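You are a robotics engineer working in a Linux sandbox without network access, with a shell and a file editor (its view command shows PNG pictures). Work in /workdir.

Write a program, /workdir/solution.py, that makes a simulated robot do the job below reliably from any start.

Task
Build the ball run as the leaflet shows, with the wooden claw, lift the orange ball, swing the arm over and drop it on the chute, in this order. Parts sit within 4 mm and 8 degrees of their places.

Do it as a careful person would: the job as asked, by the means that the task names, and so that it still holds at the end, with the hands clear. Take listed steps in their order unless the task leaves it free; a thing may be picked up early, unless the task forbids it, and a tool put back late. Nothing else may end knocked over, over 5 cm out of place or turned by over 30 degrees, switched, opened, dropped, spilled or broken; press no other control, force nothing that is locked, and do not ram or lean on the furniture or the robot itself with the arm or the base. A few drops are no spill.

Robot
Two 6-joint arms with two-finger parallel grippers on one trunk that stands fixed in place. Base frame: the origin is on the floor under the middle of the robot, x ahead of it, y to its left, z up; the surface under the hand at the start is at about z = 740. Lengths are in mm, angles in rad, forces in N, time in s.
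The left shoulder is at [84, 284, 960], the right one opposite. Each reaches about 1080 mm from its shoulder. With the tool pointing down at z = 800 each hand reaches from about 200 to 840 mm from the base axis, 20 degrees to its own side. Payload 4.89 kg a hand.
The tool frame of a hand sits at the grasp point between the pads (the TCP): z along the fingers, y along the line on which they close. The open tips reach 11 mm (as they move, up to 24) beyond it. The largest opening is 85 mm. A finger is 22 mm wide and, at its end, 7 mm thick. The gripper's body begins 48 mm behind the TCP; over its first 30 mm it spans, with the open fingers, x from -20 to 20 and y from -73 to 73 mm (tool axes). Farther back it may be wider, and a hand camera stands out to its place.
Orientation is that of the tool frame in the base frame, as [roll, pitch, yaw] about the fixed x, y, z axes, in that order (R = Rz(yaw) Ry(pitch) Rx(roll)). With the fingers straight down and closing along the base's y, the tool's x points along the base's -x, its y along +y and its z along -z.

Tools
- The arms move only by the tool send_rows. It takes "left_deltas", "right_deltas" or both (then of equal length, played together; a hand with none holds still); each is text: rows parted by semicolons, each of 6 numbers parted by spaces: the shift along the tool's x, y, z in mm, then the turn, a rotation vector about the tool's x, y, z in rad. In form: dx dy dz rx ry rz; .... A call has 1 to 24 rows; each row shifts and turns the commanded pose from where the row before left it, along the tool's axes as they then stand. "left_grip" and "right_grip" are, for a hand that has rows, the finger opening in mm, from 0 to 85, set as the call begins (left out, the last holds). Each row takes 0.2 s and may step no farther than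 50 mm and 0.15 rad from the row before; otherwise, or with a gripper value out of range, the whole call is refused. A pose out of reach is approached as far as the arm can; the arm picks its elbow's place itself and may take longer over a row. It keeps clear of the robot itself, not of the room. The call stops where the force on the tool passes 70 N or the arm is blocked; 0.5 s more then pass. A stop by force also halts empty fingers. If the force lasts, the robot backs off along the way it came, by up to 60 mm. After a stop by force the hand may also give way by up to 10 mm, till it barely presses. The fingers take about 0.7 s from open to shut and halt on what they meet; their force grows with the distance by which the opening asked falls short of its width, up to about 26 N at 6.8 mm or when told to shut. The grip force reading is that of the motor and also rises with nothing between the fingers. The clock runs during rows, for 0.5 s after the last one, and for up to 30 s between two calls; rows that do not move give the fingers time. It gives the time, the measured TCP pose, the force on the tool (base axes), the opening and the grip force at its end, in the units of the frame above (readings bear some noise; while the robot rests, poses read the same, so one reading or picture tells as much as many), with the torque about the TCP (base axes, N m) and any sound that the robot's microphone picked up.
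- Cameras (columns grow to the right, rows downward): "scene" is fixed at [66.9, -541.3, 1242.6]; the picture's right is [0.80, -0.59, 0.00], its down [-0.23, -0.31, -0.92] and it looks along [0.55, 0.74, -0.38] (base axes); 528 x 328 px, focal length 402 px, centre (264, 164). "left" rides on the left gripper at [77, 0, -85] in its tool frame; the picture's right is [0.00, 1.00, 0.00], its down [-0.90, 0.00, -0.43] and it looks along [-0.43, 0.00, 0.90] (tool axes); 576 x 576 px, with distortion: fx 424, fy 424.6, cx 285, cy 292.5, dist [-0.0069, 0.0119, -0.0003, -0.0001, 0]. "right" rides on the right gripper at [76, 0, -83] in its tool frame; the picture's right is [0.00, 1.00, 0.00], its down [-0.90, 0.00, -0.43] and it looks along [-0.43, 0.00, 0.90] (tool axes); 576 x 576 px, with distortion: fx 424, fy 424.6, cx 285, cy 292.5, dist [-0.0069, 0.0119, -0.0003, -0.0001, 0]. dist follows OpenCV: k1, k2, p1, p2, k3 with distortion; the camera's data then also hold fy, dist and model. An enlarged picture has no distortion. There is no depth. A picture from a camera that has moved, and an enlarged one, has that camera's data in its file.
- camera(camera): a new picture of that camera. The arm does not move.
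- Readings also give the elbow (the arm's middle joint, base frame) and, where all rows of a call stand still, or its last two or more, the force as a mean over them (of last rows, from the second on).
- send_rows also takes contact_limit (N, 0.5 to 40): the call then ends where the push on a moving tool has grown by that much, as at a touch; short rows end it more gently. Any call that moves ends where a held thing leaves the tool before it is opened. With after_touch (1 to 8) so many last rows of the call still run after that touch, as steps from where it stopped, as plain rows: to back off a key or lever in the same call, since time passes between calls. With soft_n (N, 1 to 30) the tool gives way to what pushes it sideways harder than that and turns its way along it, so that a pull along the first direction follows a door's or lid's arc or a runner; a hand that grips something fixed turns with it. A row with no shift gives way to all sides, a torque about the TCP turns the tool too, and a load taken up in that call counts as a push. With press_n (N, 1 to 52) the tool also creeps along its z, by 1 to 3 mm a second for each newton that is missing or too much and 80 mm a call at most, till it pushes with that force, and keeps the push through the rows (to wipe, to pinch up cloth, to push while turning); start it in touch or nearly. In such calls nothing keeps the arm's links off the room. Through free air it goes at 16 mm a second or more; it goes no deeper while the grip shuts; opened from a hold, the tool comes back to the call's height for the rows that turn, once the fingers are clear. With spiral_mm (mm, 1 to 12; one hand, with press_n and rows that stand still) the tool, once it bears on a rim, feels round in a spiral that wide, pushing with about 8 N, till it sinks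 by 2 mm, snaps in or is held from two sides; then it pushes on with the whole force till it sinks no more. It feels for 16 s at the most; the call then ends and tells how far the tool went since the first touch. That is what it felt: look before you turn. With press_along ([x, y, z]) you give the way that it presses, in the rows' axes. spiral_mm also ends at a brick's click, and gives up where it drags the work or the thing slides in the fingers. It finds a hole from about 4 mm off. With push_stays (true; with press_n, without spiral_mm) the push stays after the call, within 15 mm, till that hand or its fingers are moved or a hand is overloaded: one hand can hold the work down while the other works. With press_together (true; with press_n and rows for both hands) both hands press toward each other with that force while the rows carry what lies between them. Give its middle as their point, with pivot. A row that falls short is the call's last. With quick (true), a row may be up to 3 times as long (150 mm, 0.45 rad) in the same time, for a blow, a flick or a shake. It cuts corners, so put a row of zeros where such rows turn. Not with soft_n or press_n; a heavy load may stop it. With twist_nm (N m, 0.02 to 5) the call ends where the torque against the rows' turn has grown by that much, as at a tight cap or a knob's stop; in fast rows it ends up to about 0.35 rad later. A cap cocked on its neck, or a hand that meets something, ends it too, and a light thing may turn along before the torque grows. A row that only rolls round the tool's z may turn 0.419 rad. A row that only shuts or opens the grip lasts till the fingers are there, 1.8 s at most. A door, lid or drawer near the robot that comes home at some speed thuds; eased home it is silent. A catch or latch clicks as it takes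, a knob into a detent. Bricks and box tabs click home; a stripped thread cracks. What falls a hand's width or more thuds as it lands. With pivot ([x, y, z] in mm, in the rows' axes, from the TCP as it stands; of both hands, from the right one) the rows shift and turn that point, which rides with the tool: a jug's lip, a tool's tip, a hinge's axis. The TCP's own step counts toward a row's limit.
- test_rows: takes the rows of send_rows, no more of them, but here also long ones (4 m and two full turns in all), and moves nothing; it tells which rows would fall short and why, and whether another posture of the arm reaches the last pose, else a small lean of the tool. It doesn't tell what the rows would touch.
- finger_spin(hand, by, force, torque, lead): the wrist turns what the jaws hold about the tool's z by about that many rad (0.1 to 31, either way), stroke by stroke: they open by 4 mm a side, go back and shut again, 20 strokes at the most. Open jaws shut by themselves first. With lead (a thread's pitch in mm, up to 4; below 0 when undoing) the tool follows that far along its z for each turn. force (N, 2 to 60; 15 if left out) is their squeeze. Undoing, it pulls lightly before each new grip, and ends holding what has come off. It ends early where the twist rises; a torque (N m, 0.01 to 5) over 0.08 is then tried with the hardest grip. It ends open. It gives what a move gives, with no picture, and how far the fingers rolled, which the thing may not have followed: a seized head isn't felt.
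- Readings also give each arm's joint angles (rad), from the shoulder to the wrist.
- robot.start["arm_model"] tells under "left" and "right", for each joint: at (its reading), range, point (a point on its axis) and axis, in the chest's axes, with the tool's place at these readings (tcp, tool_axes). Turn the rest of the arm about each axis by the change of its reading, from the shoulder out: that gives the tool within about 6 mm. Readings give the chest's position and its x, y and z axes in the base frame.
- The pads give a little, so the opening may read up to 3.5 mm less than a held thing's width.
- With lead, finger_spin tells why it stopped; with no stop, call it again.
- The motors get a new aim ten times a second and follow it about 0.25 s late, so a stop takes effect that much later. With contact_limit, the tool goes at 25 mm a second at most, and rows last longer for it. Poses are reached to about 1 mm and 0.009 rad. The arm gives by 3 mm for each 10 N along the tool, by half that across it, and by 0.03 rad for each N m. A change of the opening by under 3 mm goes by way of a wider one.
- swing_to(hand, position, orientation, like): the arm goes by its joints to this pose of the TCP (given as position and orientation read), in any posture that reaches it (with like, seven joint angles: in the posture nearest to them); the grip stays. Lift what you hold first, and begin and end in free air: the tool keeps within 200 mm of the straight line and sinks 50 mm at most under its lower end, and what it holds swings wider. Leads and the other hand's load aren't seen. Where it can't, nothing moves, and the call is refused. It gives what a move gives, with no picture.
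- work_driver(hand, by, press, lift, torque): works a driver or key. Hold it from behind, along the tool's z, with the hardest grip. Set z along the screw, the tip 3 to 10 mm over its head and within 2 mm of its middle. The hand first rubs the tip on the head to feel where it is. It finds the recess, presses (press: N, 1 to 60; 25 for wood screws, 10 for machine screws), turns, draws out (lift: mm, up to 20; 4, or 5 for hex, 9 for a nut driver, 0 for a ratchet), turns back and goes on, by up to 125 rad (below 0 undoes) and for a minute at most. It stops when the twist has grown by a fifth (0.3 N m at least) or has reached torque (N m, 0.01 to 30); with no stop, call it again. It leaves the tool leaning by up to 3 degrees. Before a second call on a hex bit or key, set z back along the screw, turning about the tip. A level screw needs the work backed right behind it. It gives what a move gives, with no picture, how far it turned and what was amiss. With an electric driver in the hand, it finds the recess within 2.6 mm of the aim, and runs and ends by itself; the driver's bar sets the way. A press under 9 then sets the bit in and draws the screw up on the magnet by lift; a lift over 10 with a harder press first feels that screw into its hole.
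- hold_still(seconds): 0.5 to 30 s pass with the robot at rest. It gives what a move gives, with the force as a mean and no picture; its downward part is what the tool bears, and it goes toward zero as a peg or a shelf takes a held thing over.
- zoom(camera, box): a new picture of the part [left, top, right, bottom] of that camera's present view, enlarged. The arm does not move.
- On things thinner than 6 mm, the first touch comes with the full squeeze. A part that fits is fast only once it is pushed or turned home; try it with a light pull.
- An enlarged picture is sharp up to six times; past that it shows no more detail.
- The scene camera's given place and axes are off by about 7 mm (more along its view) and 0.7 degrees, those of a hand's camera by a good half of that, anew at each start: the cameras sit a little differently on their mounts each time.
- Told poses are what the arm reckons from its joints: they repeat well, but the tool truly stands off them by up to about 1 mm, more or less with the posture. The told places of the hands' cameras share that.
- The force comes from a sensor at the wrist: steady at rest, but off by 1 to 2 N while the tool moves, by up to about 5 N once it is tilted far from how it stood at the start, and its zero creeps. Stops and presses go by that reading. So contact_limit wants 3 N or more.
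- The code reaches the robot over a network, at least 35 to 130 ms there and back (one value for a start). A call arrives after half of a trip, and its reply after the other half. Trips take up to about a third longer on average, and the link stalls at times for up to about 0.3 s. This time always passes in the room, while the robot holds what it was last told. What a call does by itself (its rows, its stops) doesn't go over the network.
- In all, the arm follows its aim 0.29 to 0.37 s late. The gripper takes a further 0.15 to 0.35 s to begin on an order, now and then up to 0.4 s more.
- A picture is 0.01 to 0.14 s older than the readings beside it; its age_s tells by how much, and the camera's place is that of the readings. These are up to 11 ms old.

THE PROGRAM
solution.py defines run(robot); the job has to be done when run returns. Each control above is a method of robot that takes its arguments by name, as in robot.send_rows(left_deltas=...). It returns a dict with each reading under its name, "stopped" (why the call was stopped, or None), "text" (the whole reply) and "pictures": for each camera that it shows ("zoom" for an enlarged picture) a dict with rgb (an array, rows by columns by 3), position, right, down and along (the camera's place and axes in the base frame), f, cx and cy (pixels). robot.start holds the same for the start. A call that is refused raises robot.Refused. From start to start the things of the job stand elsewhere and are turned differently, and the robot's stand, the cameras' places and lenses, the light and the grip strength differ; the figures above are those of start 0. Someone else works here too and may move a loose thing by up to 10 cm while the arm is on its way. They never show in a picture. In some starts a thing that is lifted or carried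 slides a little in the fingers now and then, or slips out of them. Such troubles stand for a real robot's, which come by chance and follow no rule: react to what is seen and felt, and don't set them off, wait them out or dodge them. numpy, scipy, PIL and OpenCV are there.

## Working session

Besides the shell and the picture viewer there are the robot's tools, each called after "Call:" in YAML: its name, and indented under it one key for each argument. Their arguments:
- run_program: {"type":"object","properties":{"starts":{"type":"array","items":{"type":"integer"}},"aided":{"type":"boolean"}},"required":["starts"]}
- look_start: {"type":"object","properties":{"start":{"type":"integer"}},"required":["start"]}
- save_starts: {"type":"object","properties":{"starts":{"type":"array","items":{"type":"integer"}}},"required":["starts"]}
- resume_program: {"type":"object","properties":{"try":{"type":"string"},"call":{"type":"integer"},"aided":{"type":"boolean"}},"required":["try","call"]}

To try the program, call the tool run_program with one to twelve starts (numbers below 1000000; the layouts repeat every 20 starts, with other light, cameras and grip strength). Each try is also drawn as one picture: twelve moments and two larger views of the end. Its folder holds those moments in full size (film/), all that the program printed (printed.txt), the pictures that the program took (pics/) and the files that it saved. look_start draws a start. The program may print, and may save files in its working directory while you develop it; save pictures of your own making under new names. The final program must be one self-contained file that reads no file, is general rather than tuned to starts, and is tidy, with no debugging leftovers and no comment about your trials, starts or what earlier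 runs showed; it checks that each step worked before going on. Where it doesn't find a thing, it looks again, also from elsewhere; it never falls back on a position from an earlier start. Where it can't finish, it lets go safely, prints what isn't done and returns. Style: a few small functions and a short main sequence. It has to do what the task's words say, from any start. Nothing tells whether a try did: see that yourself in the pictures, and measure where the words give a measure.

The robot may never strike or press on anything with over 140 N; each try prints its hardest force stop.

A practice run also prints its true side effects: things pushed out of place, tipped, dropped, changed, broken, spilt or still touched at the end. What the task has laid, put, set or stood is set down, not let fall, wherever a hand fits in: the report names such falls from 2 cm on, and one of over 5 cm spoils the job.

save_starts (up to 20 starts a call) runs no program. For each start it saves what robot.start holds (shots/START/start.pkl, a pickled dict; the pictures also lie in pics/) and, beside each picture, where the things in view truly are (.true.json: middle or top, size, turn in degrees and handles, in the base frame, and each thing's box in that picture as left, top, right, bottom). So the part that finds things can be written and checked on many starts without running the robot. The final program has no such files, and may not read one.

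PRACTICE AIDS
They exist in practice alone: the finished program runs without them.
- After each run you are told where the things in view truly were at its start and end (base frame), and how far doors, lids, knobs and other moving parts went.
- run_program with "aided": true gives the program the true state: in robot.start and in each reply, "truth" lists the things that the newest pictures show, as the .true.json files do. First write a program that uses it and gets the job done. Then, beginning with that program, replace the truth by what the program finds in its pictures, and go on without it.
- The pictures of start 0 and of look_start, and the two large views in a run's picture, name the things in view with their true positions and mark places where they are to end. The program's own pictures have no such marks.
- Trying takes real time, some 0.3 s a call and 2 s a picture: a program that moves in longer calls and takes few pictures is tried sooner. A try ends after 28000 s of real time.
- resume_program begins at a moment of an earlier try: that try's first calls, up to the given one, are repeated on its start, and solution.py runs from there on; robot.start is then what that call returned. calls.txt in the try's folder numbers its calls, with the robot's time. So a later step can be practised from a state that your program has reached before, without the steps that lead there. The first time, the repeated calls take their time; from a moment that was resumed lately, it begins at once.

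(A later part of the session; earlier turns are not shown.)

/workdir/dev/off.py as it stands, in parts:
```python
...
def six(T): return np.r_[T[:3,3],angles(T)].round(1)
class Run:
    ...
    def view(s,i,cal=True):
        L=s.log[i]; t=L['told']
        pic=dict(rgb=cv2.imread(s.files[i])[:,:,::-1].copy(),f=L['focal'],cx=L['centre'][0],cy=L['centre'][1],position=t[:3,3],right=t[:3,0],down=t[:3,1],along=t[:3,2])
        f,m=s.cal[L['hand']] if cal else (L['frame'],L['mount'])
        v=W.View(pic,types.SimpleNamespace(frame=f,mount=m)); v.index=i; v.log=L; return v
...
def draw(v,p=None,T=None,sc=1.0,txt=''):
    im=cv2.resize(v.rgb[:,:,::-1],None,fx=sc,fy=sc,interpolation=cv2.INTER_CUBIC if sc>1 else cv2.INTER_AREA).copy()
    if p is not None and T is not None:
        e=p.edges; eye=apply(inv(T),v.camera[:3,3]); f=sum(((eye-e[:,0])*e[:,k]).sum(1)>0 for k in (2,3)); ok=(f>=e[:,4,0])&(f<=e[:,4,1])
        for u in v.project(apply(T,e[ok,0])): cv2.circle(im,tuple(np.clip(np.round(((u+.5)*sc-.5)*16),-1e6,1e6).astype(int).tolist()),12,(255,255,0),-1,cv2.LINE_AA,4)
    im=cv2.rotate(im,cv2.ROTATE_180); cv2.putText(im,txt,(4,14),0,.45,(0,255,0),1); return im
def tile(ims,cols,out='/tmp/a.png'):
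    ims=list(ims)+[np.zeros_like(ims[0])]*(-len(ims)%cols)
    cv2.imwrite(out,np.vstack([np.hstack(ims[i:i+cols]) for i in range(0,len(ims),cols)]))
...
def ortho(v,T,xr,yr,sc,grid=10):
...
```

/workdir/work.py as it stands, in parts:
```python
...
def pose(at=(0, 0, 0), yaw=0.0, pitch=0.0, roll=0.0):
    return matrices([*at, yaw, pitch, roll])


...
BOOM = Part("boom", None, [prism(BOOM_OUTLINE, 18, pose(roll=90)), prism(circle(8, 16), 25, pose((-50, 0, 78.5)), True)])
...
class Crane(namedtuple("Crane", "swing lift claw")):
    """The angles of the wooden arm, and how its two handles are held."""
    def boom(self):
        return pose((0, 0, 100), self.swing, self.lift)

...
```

```bash
cd /workdir; cat dev/off.py; cat /tmp/p3.py; ls runs | tail -30; nproc
```

```text
"""offline helpers"""
import sys, glob, pickle, numpy as np, cv2, types
sys.path.insert(0,'/workdir')
import work as W
from work import *
np.set_printoptions(precision=2,suppress=True,linewidth=200)
def six(T): return np.r_[T[:3,3],angles(T)].round(1)
class Run:
    def __init__(s,d):
        s.dir=d; D=pickle.load(open(d+'/log.pkl','rb')); s.log=D['log']; s.cal=D['cal']; s.origin=D['origin'][0] if D['origin'] else None
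        s.files=sorted(glob.glob(d+'/pics/*_zoom.png'),key=lambda f:int(f.split('/')[-1].split('_')[0]))[-len(s.log):]
    def view(s,i,cal=True):
        L=s.log[i]; t=L['told']
        pic=dict(rgb=cv2.imread(s.files[i])[:,:,::-1].copy(),f=L['focal'],cx=L['centre'][0],cy=L['centre'][1],position=t[:3,3],right=t[:3,0],down=t[:3,1],along=t[:3,2])
        f,m=s.cal[L['hand']] if cal else (L['frame'],L['mount'])
        v=W.View(pic,types.SimpleNamespace(frame=f,mount=m)); v.index=i; v.log=L; return v
    def idx(s,tag,hand=None): return [i for i,L in enumerate(s.log) if tag in L['tag'] and hand in (None,L['hand'])]
    def true(s,i,name):
        for k,t in s.log[i]['truth'].items():
            if name in k: return np.array(t['centre'])-s.origin,t.get('yaw'),t.get('tilt')
def part(n): return [p for p in PARTS if n in p.name][0]
def draw(v,p=None,T=None,sc=1.0,txt=''):
    im=cv2.resize(v.rgb[:,:,::-1],None,fx=sc,fy=sc,interpolation=cv2.INTER_CUBIC if sc>1 else cv2.INTER_AREA).copy()
    if p is not None and T is not None:
        e=p.edges; eye=apply(inv(T),v.camera[:3,3]); f=sum(((eye-e[:,0])*e[:,k]).sum(1)>0 for k in (2,3)); ok=(f>=e[:,4,0])&(f<=e[:,4,1])
        for u in v.project(apply(T,e[ok,0])): cv2.circle(im,tuple(np.clip(np.round(((u+.5)*sc-.5)*16),-1e6,1e6).astype(int).tolist()),12,(255,255,0),-1,cv2.LINE_AA,4)
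    im=cv2.rotate(im,cv2.ROTATE_180); cv2.putText(im,txt,(4,14),0,.45,(0,255,0),1); return im
def tile(ims,cols,out='/tmp/a.png'):
    ims=list(ims)+[np.zeros_like(ims[0])]*(-len(ims)%cols)
    cv2.imwrite(out,np.vstack([np.hstack(ims[i:i+cols]) for i in range(0,len(ims),cols)]))
def tilt(T): return np.degrees(np.arccos(np.clip(T[2,2],-1,1)))
def ortho(v,T,xr,yr,sc,grid=10):
    xs=np.arange(xr[0],xr[1],1/sc);ys=np.arange(yr[1],yr[0],-1/sc)
    P=apply(T,np.stack([*np.meshgrid(xs,ys),np.zeros((len(ys),len(xs)))],-1)); uv=v.project(P).astype(np.float32)
    im=cv2.remap(v.rgb[:,:,::-1],uv[...,0],uv[...,1],cv2.INTER_CUBIC); im=(255*(im/255.)**0.7).astype(np.uint8); o=im.copy()
    X=range(int(np.ceil(xr[0]/grid))*grid,xr[1],grid);Y=range(int(np.ceil(yr[0]/grid))*grid,yr[1],grid)
    for x in X: u=int(round((x-xr[0])*sc));cv2.line(o,(u,0),(u,9999),(255,255,0),1)
    for y in Y: u=int(round((yr[1]-y)*sc));cv2.line(o,(0,u),(9999,u),(255,255,0),1)
    im=cv2.addWeighted(im,.7,o,.3,0)
    for x in X: cv2.putText(im,str(x),(int((x-xr[0])*sc)-8,10),0,.35,(0,255,255))
    for y in Y: cv2.putText(im,str(y),(0,int((yr[1]-y)*sc)+4),0,.35,(0,255,255))
    return im
def boxes(v,B,sc=1.5):
    im=cv2.resize(v.rgb[:,:,::-1],None,fx=sc,fy=sc,interpolation=cv2.INTER_CUBIC).copy()
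    for lo,hi in B:
        C=np.array(list(product(*zip(lo,hi))),float); U=np.clip(v.project(C)*sc,-1e4,1e4).astype(int)
        for i in range(8):
            for b in (1,2,4):
                if not i&b: cv2.line(im,tuple(U[i].tolist()),tuple(U[i|b].tolist()),(255,255,0),1,cv2.LINE_AA)
    return cv2.rotate(im,cv2.ROTATE_180)
import sys,time,json; sys.path.insert(0,'/workdir/dev')
from off import *
W.note=lambda *a: print('   ',*a); W.six=six
for s in map(int,sys.argv[1:]):
    T={}
    for f in glob.glob('/workdir/shots/%d/pics/*.true.json'%s):
        for t in json.load(open(f))['things']: T[t['name']]=t
    O=np.array(T['orange ball']['centre'])+(170,0,-50)
    b=Bench(types.SimpleNamespace(start=pickle.load(open('/workdir/shots/%d/start.pkl'%s,'rb'))))
    for h in b.hands: h.frame=pose(O)
    boards=[p for p in PARTS if isinstance(p,Board)]
    b.seen={p:raised(pose(q),p.half[2]) for p,q in zip(boards,RACK)}
    b.seen[PARTS[3]]=pose(T['cloth tape roll']['centre']-O); b.seen[PARTS[5]]=pose(T['long card chute']['centre']-O,T['long card chute']['yaw'])
    print(s,O,[[float(h.strain(h.vantage(np.array(q),w)[None])[0].round(1)) for h in b.hands for w in (0,30,-30)] for q in [(-155,-545,40),(0,-165,50),(-350,200,0),(-350,-200,0)]])
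    for p in PARTS:
        t=time.time()
        h,g,d=plan(b,p); b.seen[p]=d
        if gap(d,p.place)[0]>1: h,g,d=plan(b,p); b.seen[p]=d
        if time.time()-t>1: print('   time %.1f'%(time.time()-t))
002_start9
003_start0
004_start0
005_start0
006_start0
007_start21
007_start27
008_start21
009_start21
010_start25
010_start33
010_start34
010_start47
011_start0
011_start21
011_start33
011_start47
012_start0
013_start0
013_start21
013_start42
013_start43
013_start44
013_start46
013_start47
013_start48
013_start51
013_start52
2
```

```bash
cd /workdir && for s in 43 44; do echo "== $s"; grep -n "chute\|TROUBLE" runs/013_start$s/notes.txt | cut -c1-190 | sed 's/  */ /g' | head -12; done; echo == 48; cut -c1-200 runs/013_start48/notes.txt | sed 's/  */ /g' | head -60
```

```text
== 43
3:57 search chute [-170 -220 20] 0.27 [-138. -164.6 15.2 89.2 4.7 0.3]
4:69 inspect chute 11 0.4 [-138.7 -165.1 16.6 89.1 4.8 -0. ] TRUE [-139 -164 17] y89 t5
45:332 TROUBLE the left hand stopped in row 19 (left hand): the held thing left the tool; the commanded pose is now the measured one TRUE [-275 -103 18] y-56 t10
66:462 inspect chute 71 0.41 [-138.4 -165. 16.1 88.9 5.1 -0. ] TRUE [-139 -164 17] y89 t5
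69:476 TROUBLE the chute has been moved TRUE [-139 -164 17] y89 t5
70:482 inspect chute 75 0.4 [-138.6 -164.6 16.2 89. 4.9 -0.2] TRUE [-139 -164 17] y89 t5
73:496 TROUBLE the chute has been moved TRUE [-139 -164 17] y89 t5
74:502 inspect chute 79 0.41 [-138.5 -164.8 16. 89. 5. -0.3] TRUE [-139 -164 17] y89 t5
77:516 TROUBLE the chute has been moved TRUE [-139 -164 17] y89 t5
78:522 inspect chute 83 0.41 [-138.3 -164.9 15.9 89. 4.8 -0.2] TRUE [-139 -164 17] y89 t5
81:536 TROUBLE the chute has been moved TRUE [-139 -164 17] y89 t5
82:542 inspect chute 87 0.41 [-138.6 -164.7 16.3 89. 4.9 -0.1] TRUE [-139 -164 17] y89 t5
== 44
3:55 search chute [-170 -220 20] 0.32 [-164. -134.8 17.4 -84.4 -1.3 0.4]
4:67 inspect chute 11 0.48 [-163.2 -134.7 17.1 -84.4 -1. 0.6] TRUE [-164 -135 18] y-84 t1
39:296 TROUBLE the tape roll has been moved TRUE [-328 184 10] y-77 t0
67:467 inspect chute 73 0.47 [-163.4 -134.7 17.4 -84.4 -0.9 0.5] TRUE [-164 -135 18] y-85 t1
72:493 TROUBLE the right hand has no clear way TRUE [-164 -135 18] y-84 t1
73:499 inspect chute 77 0.44 [-163. -135. 17.1 -84.1 -0.9 0.7] TRUE [-164 -135 18] y-84 t1
78:524 TROUBLE the right hand has no clear way TRUE [-163 -135 18] y-84 t1
79:530 inspect chute 81 0.47 [-162. -134.7 17.3 -84. -0.8 0.6] TRUE [-163 -135 18] y-84 t1
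84:556 TROUBLE the right hand has no clear way TRUE [-162 -135 18] y-84 t1
85:562 inspect chute 85 0.47 [-161.3 -134.7 17.1 -84.1 -0.7 0.8] TRUE [-162 -135 18] y-84 t1
90:588 TROUBLE the right hand has no clear way TRUE [-161 -135 18] y-84 t1
91:594 inspect chute 89 0.48 [-160. -135. 17.3 -84. -1.1 0.6] TRUE [-161 -135 18] y-84 t1
== 48
24 calib right 17 0.11 [ 0.43 -3.65 -1.67 0.2 0.04 -0.23] [835.8 279.8 752. -0.3]
45 calib left 16 0.12 [ 2.19 -2.06 -2.95 0.26 0.41 -0.18] [834.3 279.6 753.2 0. ]
54 search chute [-170 -220 20] 0.34 [-209.4 -171. 14.3 -6.2 -1.1 -12.8]
64 inspect chute 11 0.41 [-209.1 -170.9 14.4 -6.1 -1.3 -13. ] TRUE [-209 -170 15] y-6 t13
70 search tape roll [-170 -220 20] 0.07 [-138.7 -452.1 25.9 71.7 -0.9 5.8]
81 search tape roll [-170 110 20] 0.3 [ -71.1 157.1 22.3 -144.1 0.8 -0.8]
88 inspect tape roll 17 0.28 [ -71.9 157. 22.8 -143.9 -1.2 -1.5] TRUE [-71 157 24] y46 t0
101 inspect tall trestle 19 0.44 [-154.3 -435.5 48.7 -0.1 0. -0.3] TRUE [-155 -435 48] y0 t0
101 plan 0.45 right [-157.3 -435.4 82.4 0.1 -22. -0.3] -> [ -3. -165. 83. 0. -22. 0.]
109 glance 21 0.35 [-154.5 -434.9 49. -0.1 0.4 0. ] was [-154.3 -435.5 48.7 -0.1 0. -0.3] TRUE [-155 -435 48] y0 t0
115 grip 6.0 TRUE [-155 -435 48] y0 t0
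128 . right [ -2.5 -165. 129.5] 0.0 the held thing left the tool; the commanded pose is now the 
133 TROUBLE the right hand stopped in row 1 (right hand): the held thing left the tool; the commanded pose is now the measured one TRUE [ 6 -103 14] y-48 t89
138 inspect tall trestle 23 0.03 [ -14.7 -170.6 105.6 38.9 -6.8 3. ] TRUE [ 6 -103 14] y-48 t89
141 search tall trestle [ 0.21 -165.11 20. ] 0.17 [ 5.9 -103.4 13.3 131.9 -0.4 89.6]
153 inspect tall trestle 27 0.16 [ 3.1 -104.9 16.2 132.3 -0.1 90.1] TRUE [ 6 -103 14] y-48 t89
160 search tall trestle [-170 -220 20] 0.25 [ -82.2 -356. 38.2 -86.7 4.9 39.2]
176 inspect tall trestle 31 0.11 [ -64. -365.8 16.6 -77.2 16.2 39.5] TRUE [ 6 -103 14] y-48 t89
188 search tall trestle [-170 110 20] 0.21 [-253.6 9.2 51.7 86.1 9.8 -16.9]
202 inspect tall trestle 35 0.14 [-258.1 1.3 55.5 83.5 18.6 -18.8] TRUE [ 6 -103 14] y-48 t89
214 search tall trestle [-130 -470 20] 0.18 [ -84.6 -293.6 45.5 -90. 1.4 35.2]
229 inspect tall trestle 39 0.11 [ -78.4 -286.6 36.2 -89. 2. -143.3] TRUE [ 6 -103 14] y-48 t89
236 search tall trestle [ 0.21 -165.11 20. ] 0.26 [ 6.4 -103.3 13. 131.9 -0.5 89.8]
254 inspect tall trestle 43 0.35 [ 6.2 -103.1 14.2 132.1 -0.6 89. ] TRUE [ 6 -103 14] y-48 t89
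254 TROUBLE no grasp fits the tall trestle TRUE [ 6 -103 14] y-48 t89
262 inspect tall trestle 45 0.15 [ 5.5 -103.4 13.7 132.4 -2. 88.8] TRUE [ 6 -103 14] y-48 t89
266 search tall trestle [ 6.18 -103.05 20. ] 0.18 [ -23.8 -130. 39.5 153.5 -18.3 41.2]
275 inspect tall trestle 49 0.17 [ -23.8 -129.6 40.5 153.9 -17.5 41.1] TRUE [ 6 -103 14] y-48 t89
283 search tall trestle [-170 -220 20] 0.25 [ -85. -337.3 42.9 -99.7 -11.8 39.2]
296 inspect tall trestle 53 0.12 [ -78.2 -346.1 36.1 -91.5 -2.4 -143.5] TRUE [ 6 -103 14] y-48 t89
307 search tall trestle [-170 110 20] 0.23 [-253.8 46.2 52.3 -91.6 -4. 16.3]
321 inspect tall trestle 57 0.13 [-255.9 51.7 57.8 -87.7 2.9 -162.3] TRUE [ 6 -103 14] y-48 t89
333 search tall trestle [-130 -470 20] 0.18 [ -82.6 -291.5 43. -94.5 -6.3 35.2]
347 inspect tall trestle 61 0.13 [ -76.5 -282.3 33.8 -96.6 -9.2 -143.1] TRUE [ 6 -103 14] y-48 t89
354 search tall trestle [ 6.18 -103.05 20. ] 0.24 [ 5.9 -103.4 13.8 132.4 -0.7 89. ]
370 inspect tall trestle 65 0.33 [ 6.1 -103.2 14.1 132.1 -0.7 88.7] TRUE [ 6 -103 14] y-48 t89
370 TROUBLE no grasp fits the tall trestle TRUE [ 6 -103 14] y-48 t89
378 inspect tall trestle 67 0.16 [ 2.9 -104.9 16.5 132.5 -0.3 90. ] TRUE [ 6 -103 14] y-48 t89
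381 search tall trestle [ 6.1 -103.18 20. ] 0.17 [ -15. -121.2 52.4 153.2 -17.8 40.8]
390 inspect tall trestle 71 0.16 [ -23.7 -129.9 40.3 153.2 -18.6 41.1] TRUE [ 6 -103 14] y-48 t89
398 search tall trestle [-170 -220 20] 0.26 [ -83.1 -339.5 40.4 -84.8 7.2 38.4]
412 inspect tall trestle 75 0.11 [ -79.4 -345.9 38.6 -85.9 5.7 -143.5] TRUE [ 6 -103 14] y-48 t89
423 search tall trestle [-170 110 20] 0.21 [-254.1 39.4 54. -89. 4.5 16.3]
437 inspect tall trestle 79 0.15 [-258.4 59.5 66. -88.4 1.5 -162.4] TRUE [ 6 -103 14] y-48 t89
449 search tall trestle [-130 -470 20] 0.18 [ -80.5 -375.8 41.8 -106.7 -19.5 37.5]
462 inspect tall trestle 83 0.1 [ -79.6 -373.8 39. -96.8 -10.4 -143.3] TRUE [ 6 -103 14] y-48 t89
470 search tall trestle [ 6.1 -103.18 20. ] 0.22 [ 6.4 -103.1 13.3 132.4 -0.8 88.5]
487 inspect tall trestle 87 0.29 [ 6.1 -103. 13.8 132.2 -0.9 88.6] TRUE [ 6 -103 14] y-48 t89
487 TROUBLE no grasp fits the tall trestle TRUE [ 6 -103 14] y-48 t89
496 inspect tall trestle 89 0.16 [ 5.4 -103.4 14.1 132.4 -1.8 89. ] TRUE [ 6 -103 14] y-48 t89
499 search tall trestle [ 6.14 -102.99 20. ] 0.17 [-43.1 -77.3 37.2 -5.2 -6.5 36.1]
511 inspect tall trestle 93 0.11 [-24.2 -69.3 28.8 -5.3 -8.4 33.3] TRUE [ 6 -103 14] y-48 t89
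518 search tall trestle [-170 -220 20] 0.24 [ -82.4 -330.2 39.3 -100.3 -12.2 39.3]
534 inspect tall trestle 97 0.12 [ -79. -324.7 37.5 -91.4 -2.2 -143.8] TRUE [ 6 -103 14] y-48 t89
545 search tall trestle [-170 110 20] 0.21 [-257.2 18.5 64.3 88.5 3.5 -16.4]
559 inspect tall trestle 101 0.15 [-257.8 21.7 65.4 90.2 3.5 162.4] TRUE [ 6 -103 14] y-48 t89
570 search tall trestle [-130 -470 20] 0.19 [ -86.7 -297.7 49.8 -92.9 -4.2 35.1]
585 inspect tall trestle 105 0.12 [ -78.9 -284.2 37.1 -95.9 -8.9 -143.3] TRUE [ 6 -103 14] y-48 t89
593 search tall trestle [ 6.14 -102.99 20. ] 0.22 [ 6.1 -103.5 13.4 131.9 -1. 89.4]
609 inspect tall trestle 109 0.32 [ 6.3 -103.4 14. 132.1 -0.6 88.9] TRUE [ 6 -103 14] y-48 t89
```

```bash
cd /workdir && sed -n '38,70p' runs/013_start43/notes.txt | cut -c1-200 | sed 's/  */ /g'; echo == 44; sed -n '34,42p;66,73p' runs/013_start44/notes.txt | cut -c1-200 | sed 's/  */ /g'; echo == 52; grep -A40 -m1 crane runs/013_start52/notes.txt | cut -c1-260 | sed 's/  */ /g;s/np.float64//g'; grep -c "held thing left" runs/013*/notes.txt
```

```text
290 inspect tape roll 43 0.24 [-185.1 212.3 21.6 -12.4 -1.9 -14.3] TRUE [-184 212 22] y-85 t15
294 search tape roll [-185.17 212.36 20. ] 0.38 [-185.3 212.1 21.6 -35. -8.2 -12.2]
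300 inspect tape roll 47 0.27 [-185.2 212.4 21.5 -35.3 -7.2 -12.3] TRUE [-184 212 22] y-85 t15
300 plan 0.23 left [-200.1 178. 49.1 -20.6 -3.8 -13.7] -> [-298.9 -171.5 28. 15. 0. 0. ]
311 glance 49 0.27 [-185.5 212.2 21.7 -35. -7.6 -12.3] was [-185.2 212.4 21.5 -35.3 -7.2 -12.3] TRUE [-184 212 22] y-85 t15
318 grip 11.2 TRUE [-184 212 22] y-85 t15
328 . left [-298.3 -170.7 94.9] 0.0 the held thing left the tool; the commanded pose is now the 
332 TROUBLE the left hand stopped in row 19 (left hand): the held thing left the tool; the commanded pose is now the measured one TRUE [-275 -103 18] y-56 t10
340 inspect tape roll 51 0.03 [-305.3 -143.7 70.9 2.3 9.7 -10.3] TRUE [-275 -103 18] y-56 t10
344 search tape roll [-309.61 -129.57 20. ] 0.43 [-275.6 -104.1 16.3 73.2 -3.2 -8.3]
350 inspect tape roll 55 0.46 [-275.4 -103.7 16.7 73.4 -3.2 -9.4] TRUE [-275 -103 18] y-56 t10
350 plan 0.1 right [-298.5 -65.9 31.1 28.5 -8.9 -4.4] -> [ -30.4 -344.6 51. 45. 0. 0. ]
360 glance 57 0.19 [-274.9 -104.9 14.8 73.2 -3.4 -9.7] was [-275.4 -103.7 16.7 73.4 -3.2 -9.4] TRUE [-275 -103 18] y-56 t10
366 grip 10.9 TRUE [-275 -101 18] y-55 t10
383 glance 59 0.19 [ -2.2 -374.5 56.4 90.1 -0.4 -0.1] was [ -0.1 -375.4 55.6 90.1 -0.1 -0.3] TRUE [ -2 -375 57] y-38 t0
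388 . right [ -28.3 -344.9 50.3] 10.9 the force on the tool changed by as much as was asked; the c 
388 touch [ 0.1 0.1 -0. 0. -0. -0. ] TRUE [ 0 -375 33] y-38 t0
398 inspect tape roll 61 0.36 [ 0.6 -374.8 33.1 90.1 -0.1 0.1] TRUE [ 0 -375 33] y-38 t0
405 inspect backstop 63 0.51 [-154.1 -546.4 48.7 0.3 0.2 -0.4] TRUE [-155 -545 49] y0 t0
405 plan 0.44 right [-156.9 -546.1 94.9 0.5 -21.8 -0.4] -> [ -3. -436. 96. 0. -22. 0.]
413 glance 65 0.5 [-154.4 -545.6 49. -0.1 -0. -0.4] was [-154.1 -546.4 48.7 0.3 0.2 -0.4] TRUE [-155 -545 49] y0 t0
420 grip 6.0 TRUE [-155 -545 49] y0 t0
430 glance 67 0.37 [ -0.2 -435.6 77.4 -0.4 -0.3 -0.2] was [ 0.4 -436.2 76.5 0.1 -0.2 -0.1] TRUE [ 0 -437 76] y0 t0
437 . right [ -3. -437.3 103.8] 6.0 the force on the tool changed by as much as was asked; the c 
437 touch [ 2.8 -0. 8.6 0.2 -0.3 -0.1] TRUE [ 0 -437 58] y0 t0
444 . right [ -3.1 -434.5 95.5] 6.0 it sank and bears again, or is held from two sides; the comm {'the right tool went since the first touch': [0.3, 3.0, -8.3]}
444 spiral [-0.78 2.79 0.74] TRUE [ -1 -435 50] y0 t1
453 inspect backstop 69 0.4 [ -0.2 -435. 49.7 0.6 0. -0.3] TRUE [ -1 -435 50] y0 t0
462 inspect chute 71 0.41 [-138.4 -165. 16.1 88.9 5.1 -0. ] TRUE [-139 -164 17] y89 t5
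462 plan 1.92 right [-161.5 -140.7 36.5 88.9 -6.9 -0. ] -> [ 23.5 -267.6 102.6 -90. -3.9 0. ]
471 glance 73 0.11 [-140.5 -162.9 19.2 88.7 4. 0.3] was [-138.4 -165. 16.1 88.9 5.1 -0. ] TRUE [-139 -164 17] y89 t5
476 TROUBLE the chute has been moved TRUE [-139 -164 17] y89 t5
482 inspect chute 75 0.4 [-138.6 -164.6 16.2 89. 4.9 -0.2] TRUE [-139 -164 17] y89 t5
== 44
261 spiral [-1.38 1.13 0.01] TRUE [ -2 -304 39] y0 t0
270 inspect short trestle 41 0.5 [ -1.4 -303.8 39.4 0.1 -0.2 -0. ] TRUE [ -1 -304 39] y0 t0
280 inspect tape roll 43 0.46 [-253.5 117.1 19.9 -36.1 -10.8 7.8] TRUE [-254 117 20] y-73 t13
280 plan 0.19 left [-281.9 82. 31.7 -36.1 -10.8 7.8] -> [-310. -173. 28. 0. 0. 0.]
291 glance 45 0.0 [-231.6 132.2 12.5 -35.2 -12.7 -2.6] was [-253.5 117.1 19.9 -36.1 -10.8 7.8] TRUE [-328 184 10] y-77 t0
296 TROUBLE the tape roll has been moved TRUE [-328 184 10] y-77 t0
301 inspect tape roll 47 0.02 [-247. 130. 14.2 -37.3 -18.2 17.4] TRUE [-328 184 10] y-77 t0
304 search tape roll [-253.51 117.05 20. ] 0.4 [-328.2 184.2 9.7 168.1 0.1 0.8]
314 inspect tape roll 51 0.38 [-328.4 184. 10.1 167.7 -0.8 1. ] TRUE [-328 184 10] y-77 t0
457 inspect backstop 71 0.43 [ -0.6 -434.5 49.8 0.1 -0. -0.3] TRUE [ -1 -435 50] y0 t0
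467 inspect chute 73 0.47 [-163.4 -134.7 17.4 -84.4 -0.9 0.5] TRUE [-164 -135 18] y-85 t1
467 plan 1.13 right [-184.9 -158.5 40. 95.6 0.9 -0.5] -> [ -23.5 -267.6 102.6 90. -8.1 0. ]
476 glance 75 0.17 [-164.5 -135.5 19.5 -84.7 -0.2 0.5] was [-163.4 -134.7 17.4 -84.4 -0.9 0.5] TRUE [-164 -135 18] y-85 t1
483 grip 2.9 TRUE [-164 -135 18] y-84 t1
490 . right [-184.6 -159.4 40.1] 2.9 the force on the tool changed by as much as was asked; the c 
493 TROUBLE the right hand has no clear way TRUE [-164 -135 18] y-84 t1
499 inspect chute 77 0.44 [-163. -135. 17.1 -84.1 -0.9 0.7] TRUE [-164 -135 18] y-84 t1
== 52
681 crane 105 Crane(swing=(-0.5), lift=(33.75), claw=(0.5)) 0.31 0.26 TRUE 0.0 34.2 0.4 [-170 0 50] y90 t0
681 orange [-170. 0. 50.] [595.09 585.67]
693 handle 12.8 [-2.0, -0.2, 3.1] [0.05, 0.07, 0.15] TRUE 0.2 33.9 17.4 [-170 0 50] y90 t0
702 crane 107 Crane(swing=(-0.25), lift=(33.5), claw=(16.5)) 0.33 0.29 TRUE 0.2 34.0 17.4 [-170 0 50] y90 t0
714 handle 12.8 [-0.8, 0.2, 1.7] [0.06, 0.09, 0.04] TRUE 0.6 34.0 18.2 [-170 0 50] y90 t0
723 crane 109 Crane(swing=(0.0), lift=(33.25), claw=(18.0)) 0.31 0.29 TRUE 0.6 34.0 18.3 [-170 0 50] y90 t0
737 handle 16.0 [0.7, 1.5, 3.2] [0.23, 0.16, 0.15] TRUE 4.2 1.1 18.3 [-170 -1 51] y90 t5
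746 crane 111 Crane(swing=(4.0), lift=(0.5), claw=(16.5)) 0.24 0.34 TRUE 4.3 0.9 18.3 [-170 -1 51] y90 t5
758 handle 12.8 [1.3, 0.5, 1.9] [0.31, 0.13, 0.11] TRUE 4.7 0.0 -0.0 [-509 -332 -1] y-84 t92
766 crane 113 Crane(swing=(4.5), lift=(-0.5), claw=(-2.0)) 0.22 0.35 TRUE 4.7 0.0 0.0 [-509 -332 0] y-62 t91
779 handle 16.0 [-6.3, 7.5, 2.0] [-0.08, 0.14, 0.05] TRUE 8.7 29.9 0.0 [-509 -332 0] y-38 t90
790 crane 115 Crane(swing=(8.0), lift=(29.25), claw=(0.5)) 0.26 0.32 TRUE 8.6 29.9 0.0 [-509 -332 0] y-25 t89
801 handle 16.0 [-5.4, 12.4, 2.2] [0.24, 0.08, 0.16] TRUE 8.6 31.2 0.1 [-509 -332 0] y-20 t88
812 crane 117 Crane(swing=(7.75), lift=(30.75), claw=(1.0)) 0.24 0.26 TRUE 8.6 31.2 0.1 [-509 -332 0] y-16 t87
812 orange [-170.1 -23.15 143.95] [0. 0.]
812 GAVE UP the ball is not in the claw
runs/013_start0/notes.txt:6
runs/013_start21/notes.txt:0
runs/013_start42/notes.txt:0
runs/013_start43/notes.txt:2
runs/013_start44/notes.txt:0
runs/013_start46/notes.txt:0
runs/013_start47/notes.txt:0
runs/013_start48/notes.txt:2
runs/013_start51/notes.txt:0
runs/013_start52/notes.txt:0
```

```bash
cd /workdir && ls runs/013_start43; grep -H "held thing left\|slipped\|has been moved" runs/01[123]*/notes.txt | grep -v "chute has been moved" | cut -c1-220 | sed 's/  */ /g'; cat runs/013_start44/printed.txt | tail -5
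```

```text
calls.txt
film
film.png
log.pkl
notes.txt
pics
printed.txt
solution.py
runs/011_start0/notes.txt:210 . right [ -75.4 -228.5 128.9] 0.0 the held thing left the tool; the commanded pose is now the 
runs/011_start0/notes.txt:215 TROUBLE the right hand stopped in row 12 (right hand): the held thing left the tool; the commanded pose is now the measured one TRUE [ -88 -301 24] y25 t70
runs/013_start0/notes.txt:291 . left [-320. 190. 65.9] 0.0 the held thing left the tool; the commanded pose is now the 
runs/013_start0/notes.txt:296 TROUBLE the left hand stopped in row 7 (left hand): the held thing left the tool; the commanded pose is now the measured one TRUE [-245 148 22] y158 t16
runs/013_start0/notes.txt:496 . right [-218.1 -267.1 133.2] 0.0 the held thing left the tool; the commanded pose is now the 
runs/013_start0/notes.txt:500 TROUBLE the right hand stopped in row 1 (right hand): the held thing left the tool; the commanded pose is now the measured one TRUE [-191 -273 18] y-160 t14
runs/013_start0/notes.txt:543 . right [-148.5 -266. 132.5] 0.0 the held thing left the tool; the commanded pose is now the 
runs/013_start0/notes.txt:548 TROUBLE the right hand stopped in row 10 (right hand): the held thing left the tool; the commanded pose is now the measured one TRUE [-178 -259 19] y-156 t3
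runs/013_start43/notes.txt:328 . left [-298.3 -170.7 94.9] 0.0 the held thing left the tool; the commanded pose is now the 
runs/013_start43/notes.txt:332 TROUBLE the left hand stopped in row 19 (left hand): the held thing left the tool; the commanded pose is now the measured one TRUE [-275 -103 18] y-56 t10
runs/013_start44/notes.txt:296 TROUBLE the tape roll has been moved TRUE [-328 184 10] y-77 t0
runs/013_start48/notes.txt:128 . right [ -2.5 -165. 129.5] 0.0 the held thing left the tool; the commanded pose is now the 
runs/013_start48/notes.txt:133 TROUBLE the right hand stopped in row 1 (right hand): the held thing left the tool; the commanded pose is now the measured one TRUE [ 6 -103 14] y-48 t89
the chute would not go into its place
```

```bash
cd /workdir && cat > /tmp/q1.py <<'E'
import sys; sys.path.insert(0,'/workdir/dev')
from off import *
for s in (0,21,42,43,44,46,47,48,51,52):
    R=Run('runs/013_start%d'%s)
    print(s,[(h,(six(R.cal[h][0])[:4]-np.r_[R.origin,0]).round(1)) for h in ('left','right')])
R=Run('runs/013_start48')
tile([draw(R.view(i),sc=.8,txt=str(i)) for i in (25,26,27,28,43,44)],3)
E
python3 /tmp/q1.py; for s in 0 21 42 46 47 51; do echo == $s; grep "crane\|handle" runs/013_start$s/notes.txt | sed 's/  */ /g;s/np.float64//g;s/Crane//;s/swing=//;s/lift=//;s/claw=//;s/[()]//g;s/ y-*[0-9]* t[0-9]*$//' | cut -c1-130; done
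```

```text
0 [('left', array([ 0.2, -0.4,  1.7, -0.1])), ('right', array([ 0.7,  0.5, -1. , -0.2]))]
21 [('left', array([ 1.3, -1.8,  1.1, -0.2])), ('right', array([ 1.4, -1.9,  0.2, -0.2]))]
42 [('left', array([-1.3,  0.8,  0.3,  0.1])), ('right', array([-1.3, -0.6,  0.2,  0.2]))]
43 [('left', array([-0.2,  0.5,  0.5, -0.1])), ('right', array([ 1.8,  0.3,  1.3, -0.4]))]
44 [('left', array([-1. ,  0.9, -0.1,  0. ])), ('right', array([-0.1,  0.3, -0.8, -0.1]))]
46 [('left', array([-0.3,  0.2,  0.3, -0.1])), ('right', array([ 0.9,  0.8,  1.4, -0.2]))]
47 [('left', array([-1. , -0.3,  0.3, -0.2])), ('right', array([ 0.4, -0.2, -0.5, -0.2]))]
48 [('left', array([-0.7, -0.4, -0.8,  0. ])), ('right', array([ 0.8, -0.2, -2. , -0.3]))]
51 [('left', array([ 0.7,  1.5,  0.6, -0. ])), ('right', array([ 0.6,  0.3, -0.6, -0.1]))]
52 [('left', array([ 0. , -1.4,  1.9, -0. ])), ('right', array([ 0.1, -1.1, -1.3, -0.4]))]
== 0
620 crane 97 -0.75, 34.0, 2.0 0.25 0.24 TRUE 0.0 34.2 0.3 [-170 0 50]
633 handle 12.7 [-2.8, 0.9, 0.8] [-0.17, -0.12, 0.13] TRUE -0.0 33.6 21.5 [-170 0 50]
642 crane 99 -0.75, 33.0, 22.5 0.27 0.21 TRUE -0.0 33.6 21.7 [-170 0 50]
656 handle 16.1 [4.9, 5.3, 0.2] [-0.29, 0.37, -0.43] TRUE 0.2 1.6 21.8 [-170 0 50]
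665 crane 101 0.25, 0.75, 21.0 0.22 0.4 TRUE 0.3 1.6 21.8 [-170 0 50]
677 handle 12.7 [0.2, 3.1, -0.8] [-0.4, 0.17, -0.24] TRUE 0.4 1.3 0.7 [-171 -1 52]
685 crane 103 0.25, 1.0, 0.5 0.23 0.34 TRUE 0.4 1.3 0.7 [-171 -1 52]
698 handle 16.1 [-1.8, 1.3, -1.3] [-0.21, 0.12, -0.11] TRUE 0.6 29.9 0.8 [-172 -2 139]
707 crane 105 0.25, 29.75, 1.5 0.28 0.26 TRUE 0.6 30.0 0.9 [-172 -2 139]
718 handle 16.1 [-2.1, 5.3, 0.1] [-0.24, 0.22, -0.08] TRUE 0.6 31.0 0.9 [-171 -2 142]
728 crane 107 0.0, 30.75, 2.5 0.27 0.25 TRUE 0.6 31.0 1.0 [-171 -2 142]
747 handle 16.1 [-2.9, 2.7, 0.7] [-0.13, 0.33, -0.11] TRUE 89.6 30.7 1.4 [ -1 -171 140]
761 crane 109 88.75, 30.75, 6.5 0.27 0.09 TRUE 89.8 30.6 1.4 [ -1 -171 140]
777 handle 12.7 [1.5, 0.2, 0.4] [-0.32, 0.18, -0.03] TRUE 88.8 30.6 21.2 [ 15 -390 30]
790 crane 111 87.75, 30.25, 21.5 0.29 0.16 TRUE 88.7 30.5 21.3 [ 15 -390 30]
== 21
574 crane 89 0.25, 32.75, -1.0 0.24 0.25 TRUE 0.0 33.8 0.6 [-170 0 50]
587 handle 12.8 [1.2, 2.5, 1.0] [-0.24, 0.48, 0.05] TRUE 0.8 34.1 19.2 [-170 0 50]
597 crane 91 0.5, 33.25, 19.0 0.22 0.22 TRUE 0.9 34.2 18.9 [-170 0 50]
611 handle 16.0 [1.1, 4.2, 4.0] [0.11, 0.04, 0.22] TRUE 1.5 2.0 19.0 [-170 0 50]
620 crane 93 2.0, 1.25, 17.5 0.21 0.29 TRUE 1.5 1.9 19.0 [-170 0 50]
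632 handle 12.8 [0.1, -0.2, 1.1] [0.18, 0.34, -0.01] TRUE 1.9 1.5 0.2 [-170 -5 54]
641 crane 95 2.25, 0.5, -1.5 0.22 0.27 TRUE 1.9 1.6 0.3 [-170 -5 54]
653 handle 16.0 [-3.4, 1.7, -3.3] [-0.05, 0.15, 0.04] TRUE 3.7 31.0 0.4 [-171 -11 143]
664 crane 97 3.75, 30.0, 0.0 0.26 0.21 TRUE 3.7 31.0 0.4 [-171 -11 143]
682 handle 16.4 [-9.3, 1.2, -3.6] [0.36, 0.36, -0.29] TRUE 90.0 27.7 0.8 [ 0 -173 133]
697 crane 99 89.75, 27.0, 0.0 0.28 0.3 TRUE 90.0 27.7 0.8 [ 0 -173 133]
713 handle 12.8 [-6.5, -1.1, -0.3] [-0.01, 0.04, -0.07] TRUE 90.0 27.1 17.8 [ -19 -376 30]
727 crane 101 89.75, 26.25, 17.5 0.28 0.25 TRUE 90.0 27.1 17.9 [ -19 -381 30]
== 42
495 crane 73 -0.5, 32.75, 1.5 0.16 0.19 TRUE 0.0 33.9 0.5 [-170 0 50]
507 handle 12.8 [-1.8, 1.1, -1.0] [-0.34, 0.25, 0.14] TRUE 0.0 33.9 21.0 [-170 0 50]
516 crane 75 -0.25, 33.25, 21.0 0.2 0.3 TRUE 0.0 33.9 20.9 [-170 0 50]
530 handle 16.1 [-0.9, 2.1, 2.0] [0.13, 0.04, 0.39] TRUE 0.0 1.2 20.9 [-170 0 50]
539 crane 77 0.0, -0.25, 21.5 0.18 0.4 TRUE 0.1 1.1 20.9 [-170 0 50]
550 handle 12.8 [2.3, 0.6, 0.2] [-0.05, 0.06, 0.29] TRUE 0.2 0.8 -0.0 [-170 -1 52]
559 crane 79 -0.25, 0.25, 0.5 0.18 0.34 TRUE 0.1 0.8 0.0 [-170 0 52]
571 handle 16.1 [-4.8, -2.2, 1.5] [-0.02, 0.0, 0.07] TRUE 0.1 31.6 0.1 [-170 0 145]
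581 crane 81 -0.25, 31.0, 0.5 0.23 0.24 TRUE 0.1 31.6 0.2 [-170 0 145]
601 handle 16.1 [2.4, -2.6, -3.8] [-0.08, 0.26, -0.11] TRUE 89.4 33.0 0.6 [ -2 -169 149]
616 crane 83 88.25, 33.25, 7.5 0.24 0.08 TRUE 89.4 33.0 0.6 [ -2 -169 149]
632 handle 16.1 [6.6, -2.1, 4.4] [0.15, 0.02, -0.19] TRUE 90.0 33.6 0.7 [ 0 -169 150]
647 crane 85 88.5, 34.5, 7.5 0.23 0.08 TRUE 90.0 33.7 0.8 [ 0 -169 150]
663 handle 12.8 [-0.8, -1.0, 2.4] [0.18, -0.2, -0.05] TRUE 87.9 33.7 22.0 [ -12 -385 30]
677 crane 87 86.75, 33.75, 23.5 0.25 0.11 TRUE 87.9 33.7 22.0 [ -12 -385 30]
== 46
569 crane 85 -0.25, 33.25, 0.0 0.32 0.33 TRUE 0.0 33.6 0.7 [-170 0 50]
581 handle 12.9 [0.5, -1.3, -0.1] [-0.11, 0.02, 0.02] TRUE -0.0 33.8 21.2 [-170 0 50]
591 crane 87 0.25, 33.0, 19.5 0.31 0.31 TRUE -0.0 33.7 21.4 [-170 0 50]
605 handle 16.1 [1.6, 5.8, 1.3] [-0.32, -0.11, -0.3] TRUE 0.2 0.9 21.4 [-170 0 50]
614 crane 89 0.5, 0.25, 20.0 0.27 0.46 TRUE 0.3 0.7 21.4 [-170 0 50]
626 handle 12.9 [2.4, 2.7, -0.2] [-0.29, 0.06, -0.19] TRUE 0.5 0.6 0.8 [-170 -1 51]
634 crane 91 0.5, 0.0, 0.0 0.27 0.47 TRUE 0.5 0.7 0.7 [-170 -2 51]
647 handle 16.1 [-4.3, -0.1, 0.9] [0.03, 0.05, 0.02] TRUE 0.4 31.0 0.8 [-171 -1 143]
657 crane 93 0.0, 30.5, 1.0 0.32 0.32 TRUE 0.4 31.1 0.8 [-171 -1 143]
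676 handle 16.1 [-1.4, -0.1, 0.7] [-0.14, 0.42, -0.27] TRUE 90.0 31.0 1.2 [ 0 -171 142]
690 crane 95 90.25, 29.75, 0.0 0.29 0.2 TRUE 90.0 31.1 1.3 [ 0 -171 142]
706 handle 12.9 [-4.3, -0.1, -0.3] [-0.4, -0.12, -0.03] TRUE 90.0 31.0 21.4 [ -17 -377 30]
721 crane 97 90.75, 29.25, 20.5 0.27 0.09 TRUE 90.0 31.0 21.4 [ -17 -377 30]
== 47
520 crane 73 0.0, 32.75, -0.5 0.3 0.26 TRUE 0.0 33.4 0.8 [-170 0 50]
533 handle 12.9 [-1.6, 1.5, 1.2] [-0.1, 0.21, 0.04] TRUE 0.2 33.4 21.3 [-170 0 50]
543 crane 75 0.25, 32.75, 19.5 0.29 0.32 TRUE 0.2 33.4 21.2 [-170 0 50]
556 handle 15.8 [5.6, -1.4, -0.1] [0.06, 0.19, 0.15] TRUE -0.0 2.1 21.2 [-170 0 50]
566 crane 77 0.0, 1.75, 19.5 0.29 0.35 TRUE -0.0 2.1 21.2 [-170 0 50]
576 handle 15.8 [0.4, -0.9, 0.0] [-0.1, 0.36, -0.09] TRUE -0.0 0.9 21.2 [-170 0 50]
585 crane 79 0.0, 0.5, 19.5 0.29 0.37 TRUE -0.0 0.9 21.2 [-170 0 50]
597 handle 12.9 [3.6, -0.3, -0.2] [0.0, 0.25, -0.19] TRUE 0.0 1.0 0.7 [-171 0 51]
605 crane 81 0.0, 0.75, -0.5 0.29 0.31 TRUE -0.0 1.0 0.6 [-171 0 52]
618 handle 15.8 [-3.1, 0.9, 0.6] [-0.17, 0.29, -0.05] TRUE 0.1 31.0 0.7 [-171 0 143]
628 crane 83 0.25, 30.25, -1.0 0.28 0.25 TRUE 0.1 31.0 0.7 [-171 0 143]
646 handle 15.8 [2.7, -0.9, 0.9] [0.15, 0.24, -0.3] TRUE 90.0 31.8 1.1 [ 0 -170 144]
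660 crane 85 89.5, 30.75, 1.0 0.25 0.21 TRUE 90.0 31.8 1.2 [ 0 -170 144]
677 handle 12.9 [-2.9, -0.6, 0.4] [-0.26, -0.06, 0.09] TRUE 90.0 31.3 21.6 [ -15 -388 30]
690 crane 87 89.5, 30.5, 21.5 0.25 0.26 TRUE 90.0 31.2 21.5 [ -12 -390 30]
== 51
509 crane 77 -0.5, 33.75, 1.0 0.27 0.26 TRUE 0.0 34.5 0.2 [-170 0 50]
522 handle 12.8 [-1.8, -5.9, 0.4] [0.1, 0.21, 0.15] TRUE -0.0 34.3 21.5 [-170 0 50]
532 crane 79 -0.25, 33.75, 22.0 0.29 0.31 TRUE -0.0 34.3 21.7 [-170 0 50]
546 handle 16.0 [-1.6, -4.9, 3.5] [0.03, 0.01, 0.0] TRUE -0.0 2.0 21.8 [-170 0 50]
556 crane 81 0.25, 2.0, 20.5 0.24 0.34 TRUE -0.0 2.0 21.8 [-170 0 50]
566 handle 16.0 [-1.1, -4.2, 3.0] [-0.09, 0.09, -0.19] TRUE -0.0 0.0 21.8 [-170 0 50]
576 crane 83 0.25, -0.5, 20.5 0.25 0.43 TRUE -0.0 -0.0 21.8 [-170 0 50]
588 handle 12.8 [2.6, -7.3, 3.1] [0.09, 0.03, -0.07] TRUE -0.0 -0.0 0.6 [-170 0 50]
597 crane 85 0.25, -0.75, -0.5 0.25 0.43 TRUE -0.0 -0.0 0.5 [-170 0 50]
610 handle 16.0 [-4.3, -1.5, 2.1] [-0.14, 0.13, 0.03] TRUE 0.0 32.1 0.6 [-170 0 146]
620 crane 87 -0.5, 31.75, 2.0 0.26 0.29 TRUE -0.0 32.3 0.6 [-170 0 147]
638 handle 16.0 [-7.9, 4.0, 1.0] [0.02, 0.22, -0.39] TRUE 90.0 32.8 1.1 [ 0 -169 148]
653 crane 89 89.0, 32.25, 1.0 0.27 0.11 TRUE 90.0 32.8 1.1 [ 0 -169 147]
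670 handle 12.8 [-0.8, -3.4, 1.4] [-0.23, -0.22, 0.11] TRUE 89.7 32.6 20.9 [ -15 -374 30]
684 crane 91 89.0, 32.25, 21.0 0.27 0.24 TRUE 89.6 32.6 21.1 [ -14 -375 30]
```

View /tmp/a.png

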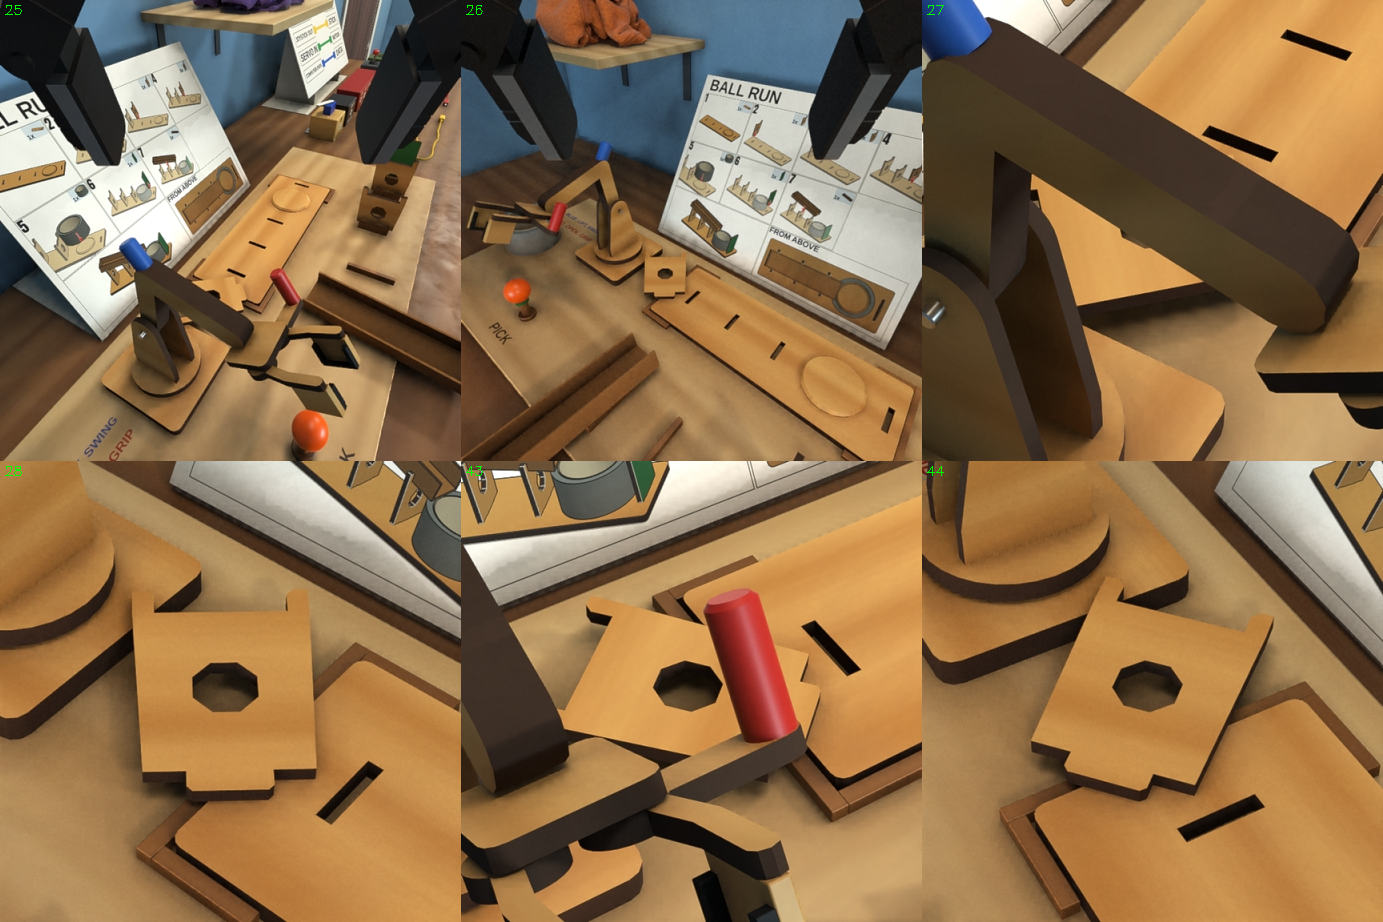

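```bash
cd /workdir && cat > /tmp/q2.py <<'E'
import sys; sys.path.insert(0,'/workdir/dev')
from off import *
R=Run('runs/013_start46')
a,b=R.view(85),R.view(86)
tile([ortho(v,pose((0,0,z)),(-75,75),(-75,75),3) for v in (a,b) for z in (10,12,20)],3)
R=Run('runs/013_start46')
ims=[]
for i,st in ((85,(0,33.6,.7)),(89,(.3,.7,21.4)),(95,(90,31.1,1.3))):
    for k in (0,1):
        ims.append(draw(R.view(i+k),BOOM,Crane(*st).boom(),sc=.9))
tile([ims[i] for i in (0,2,4,1,3,5)],3,'/tmp/b.png')
E
python3 /tmp/q2.py
```

```text
(no output)
```

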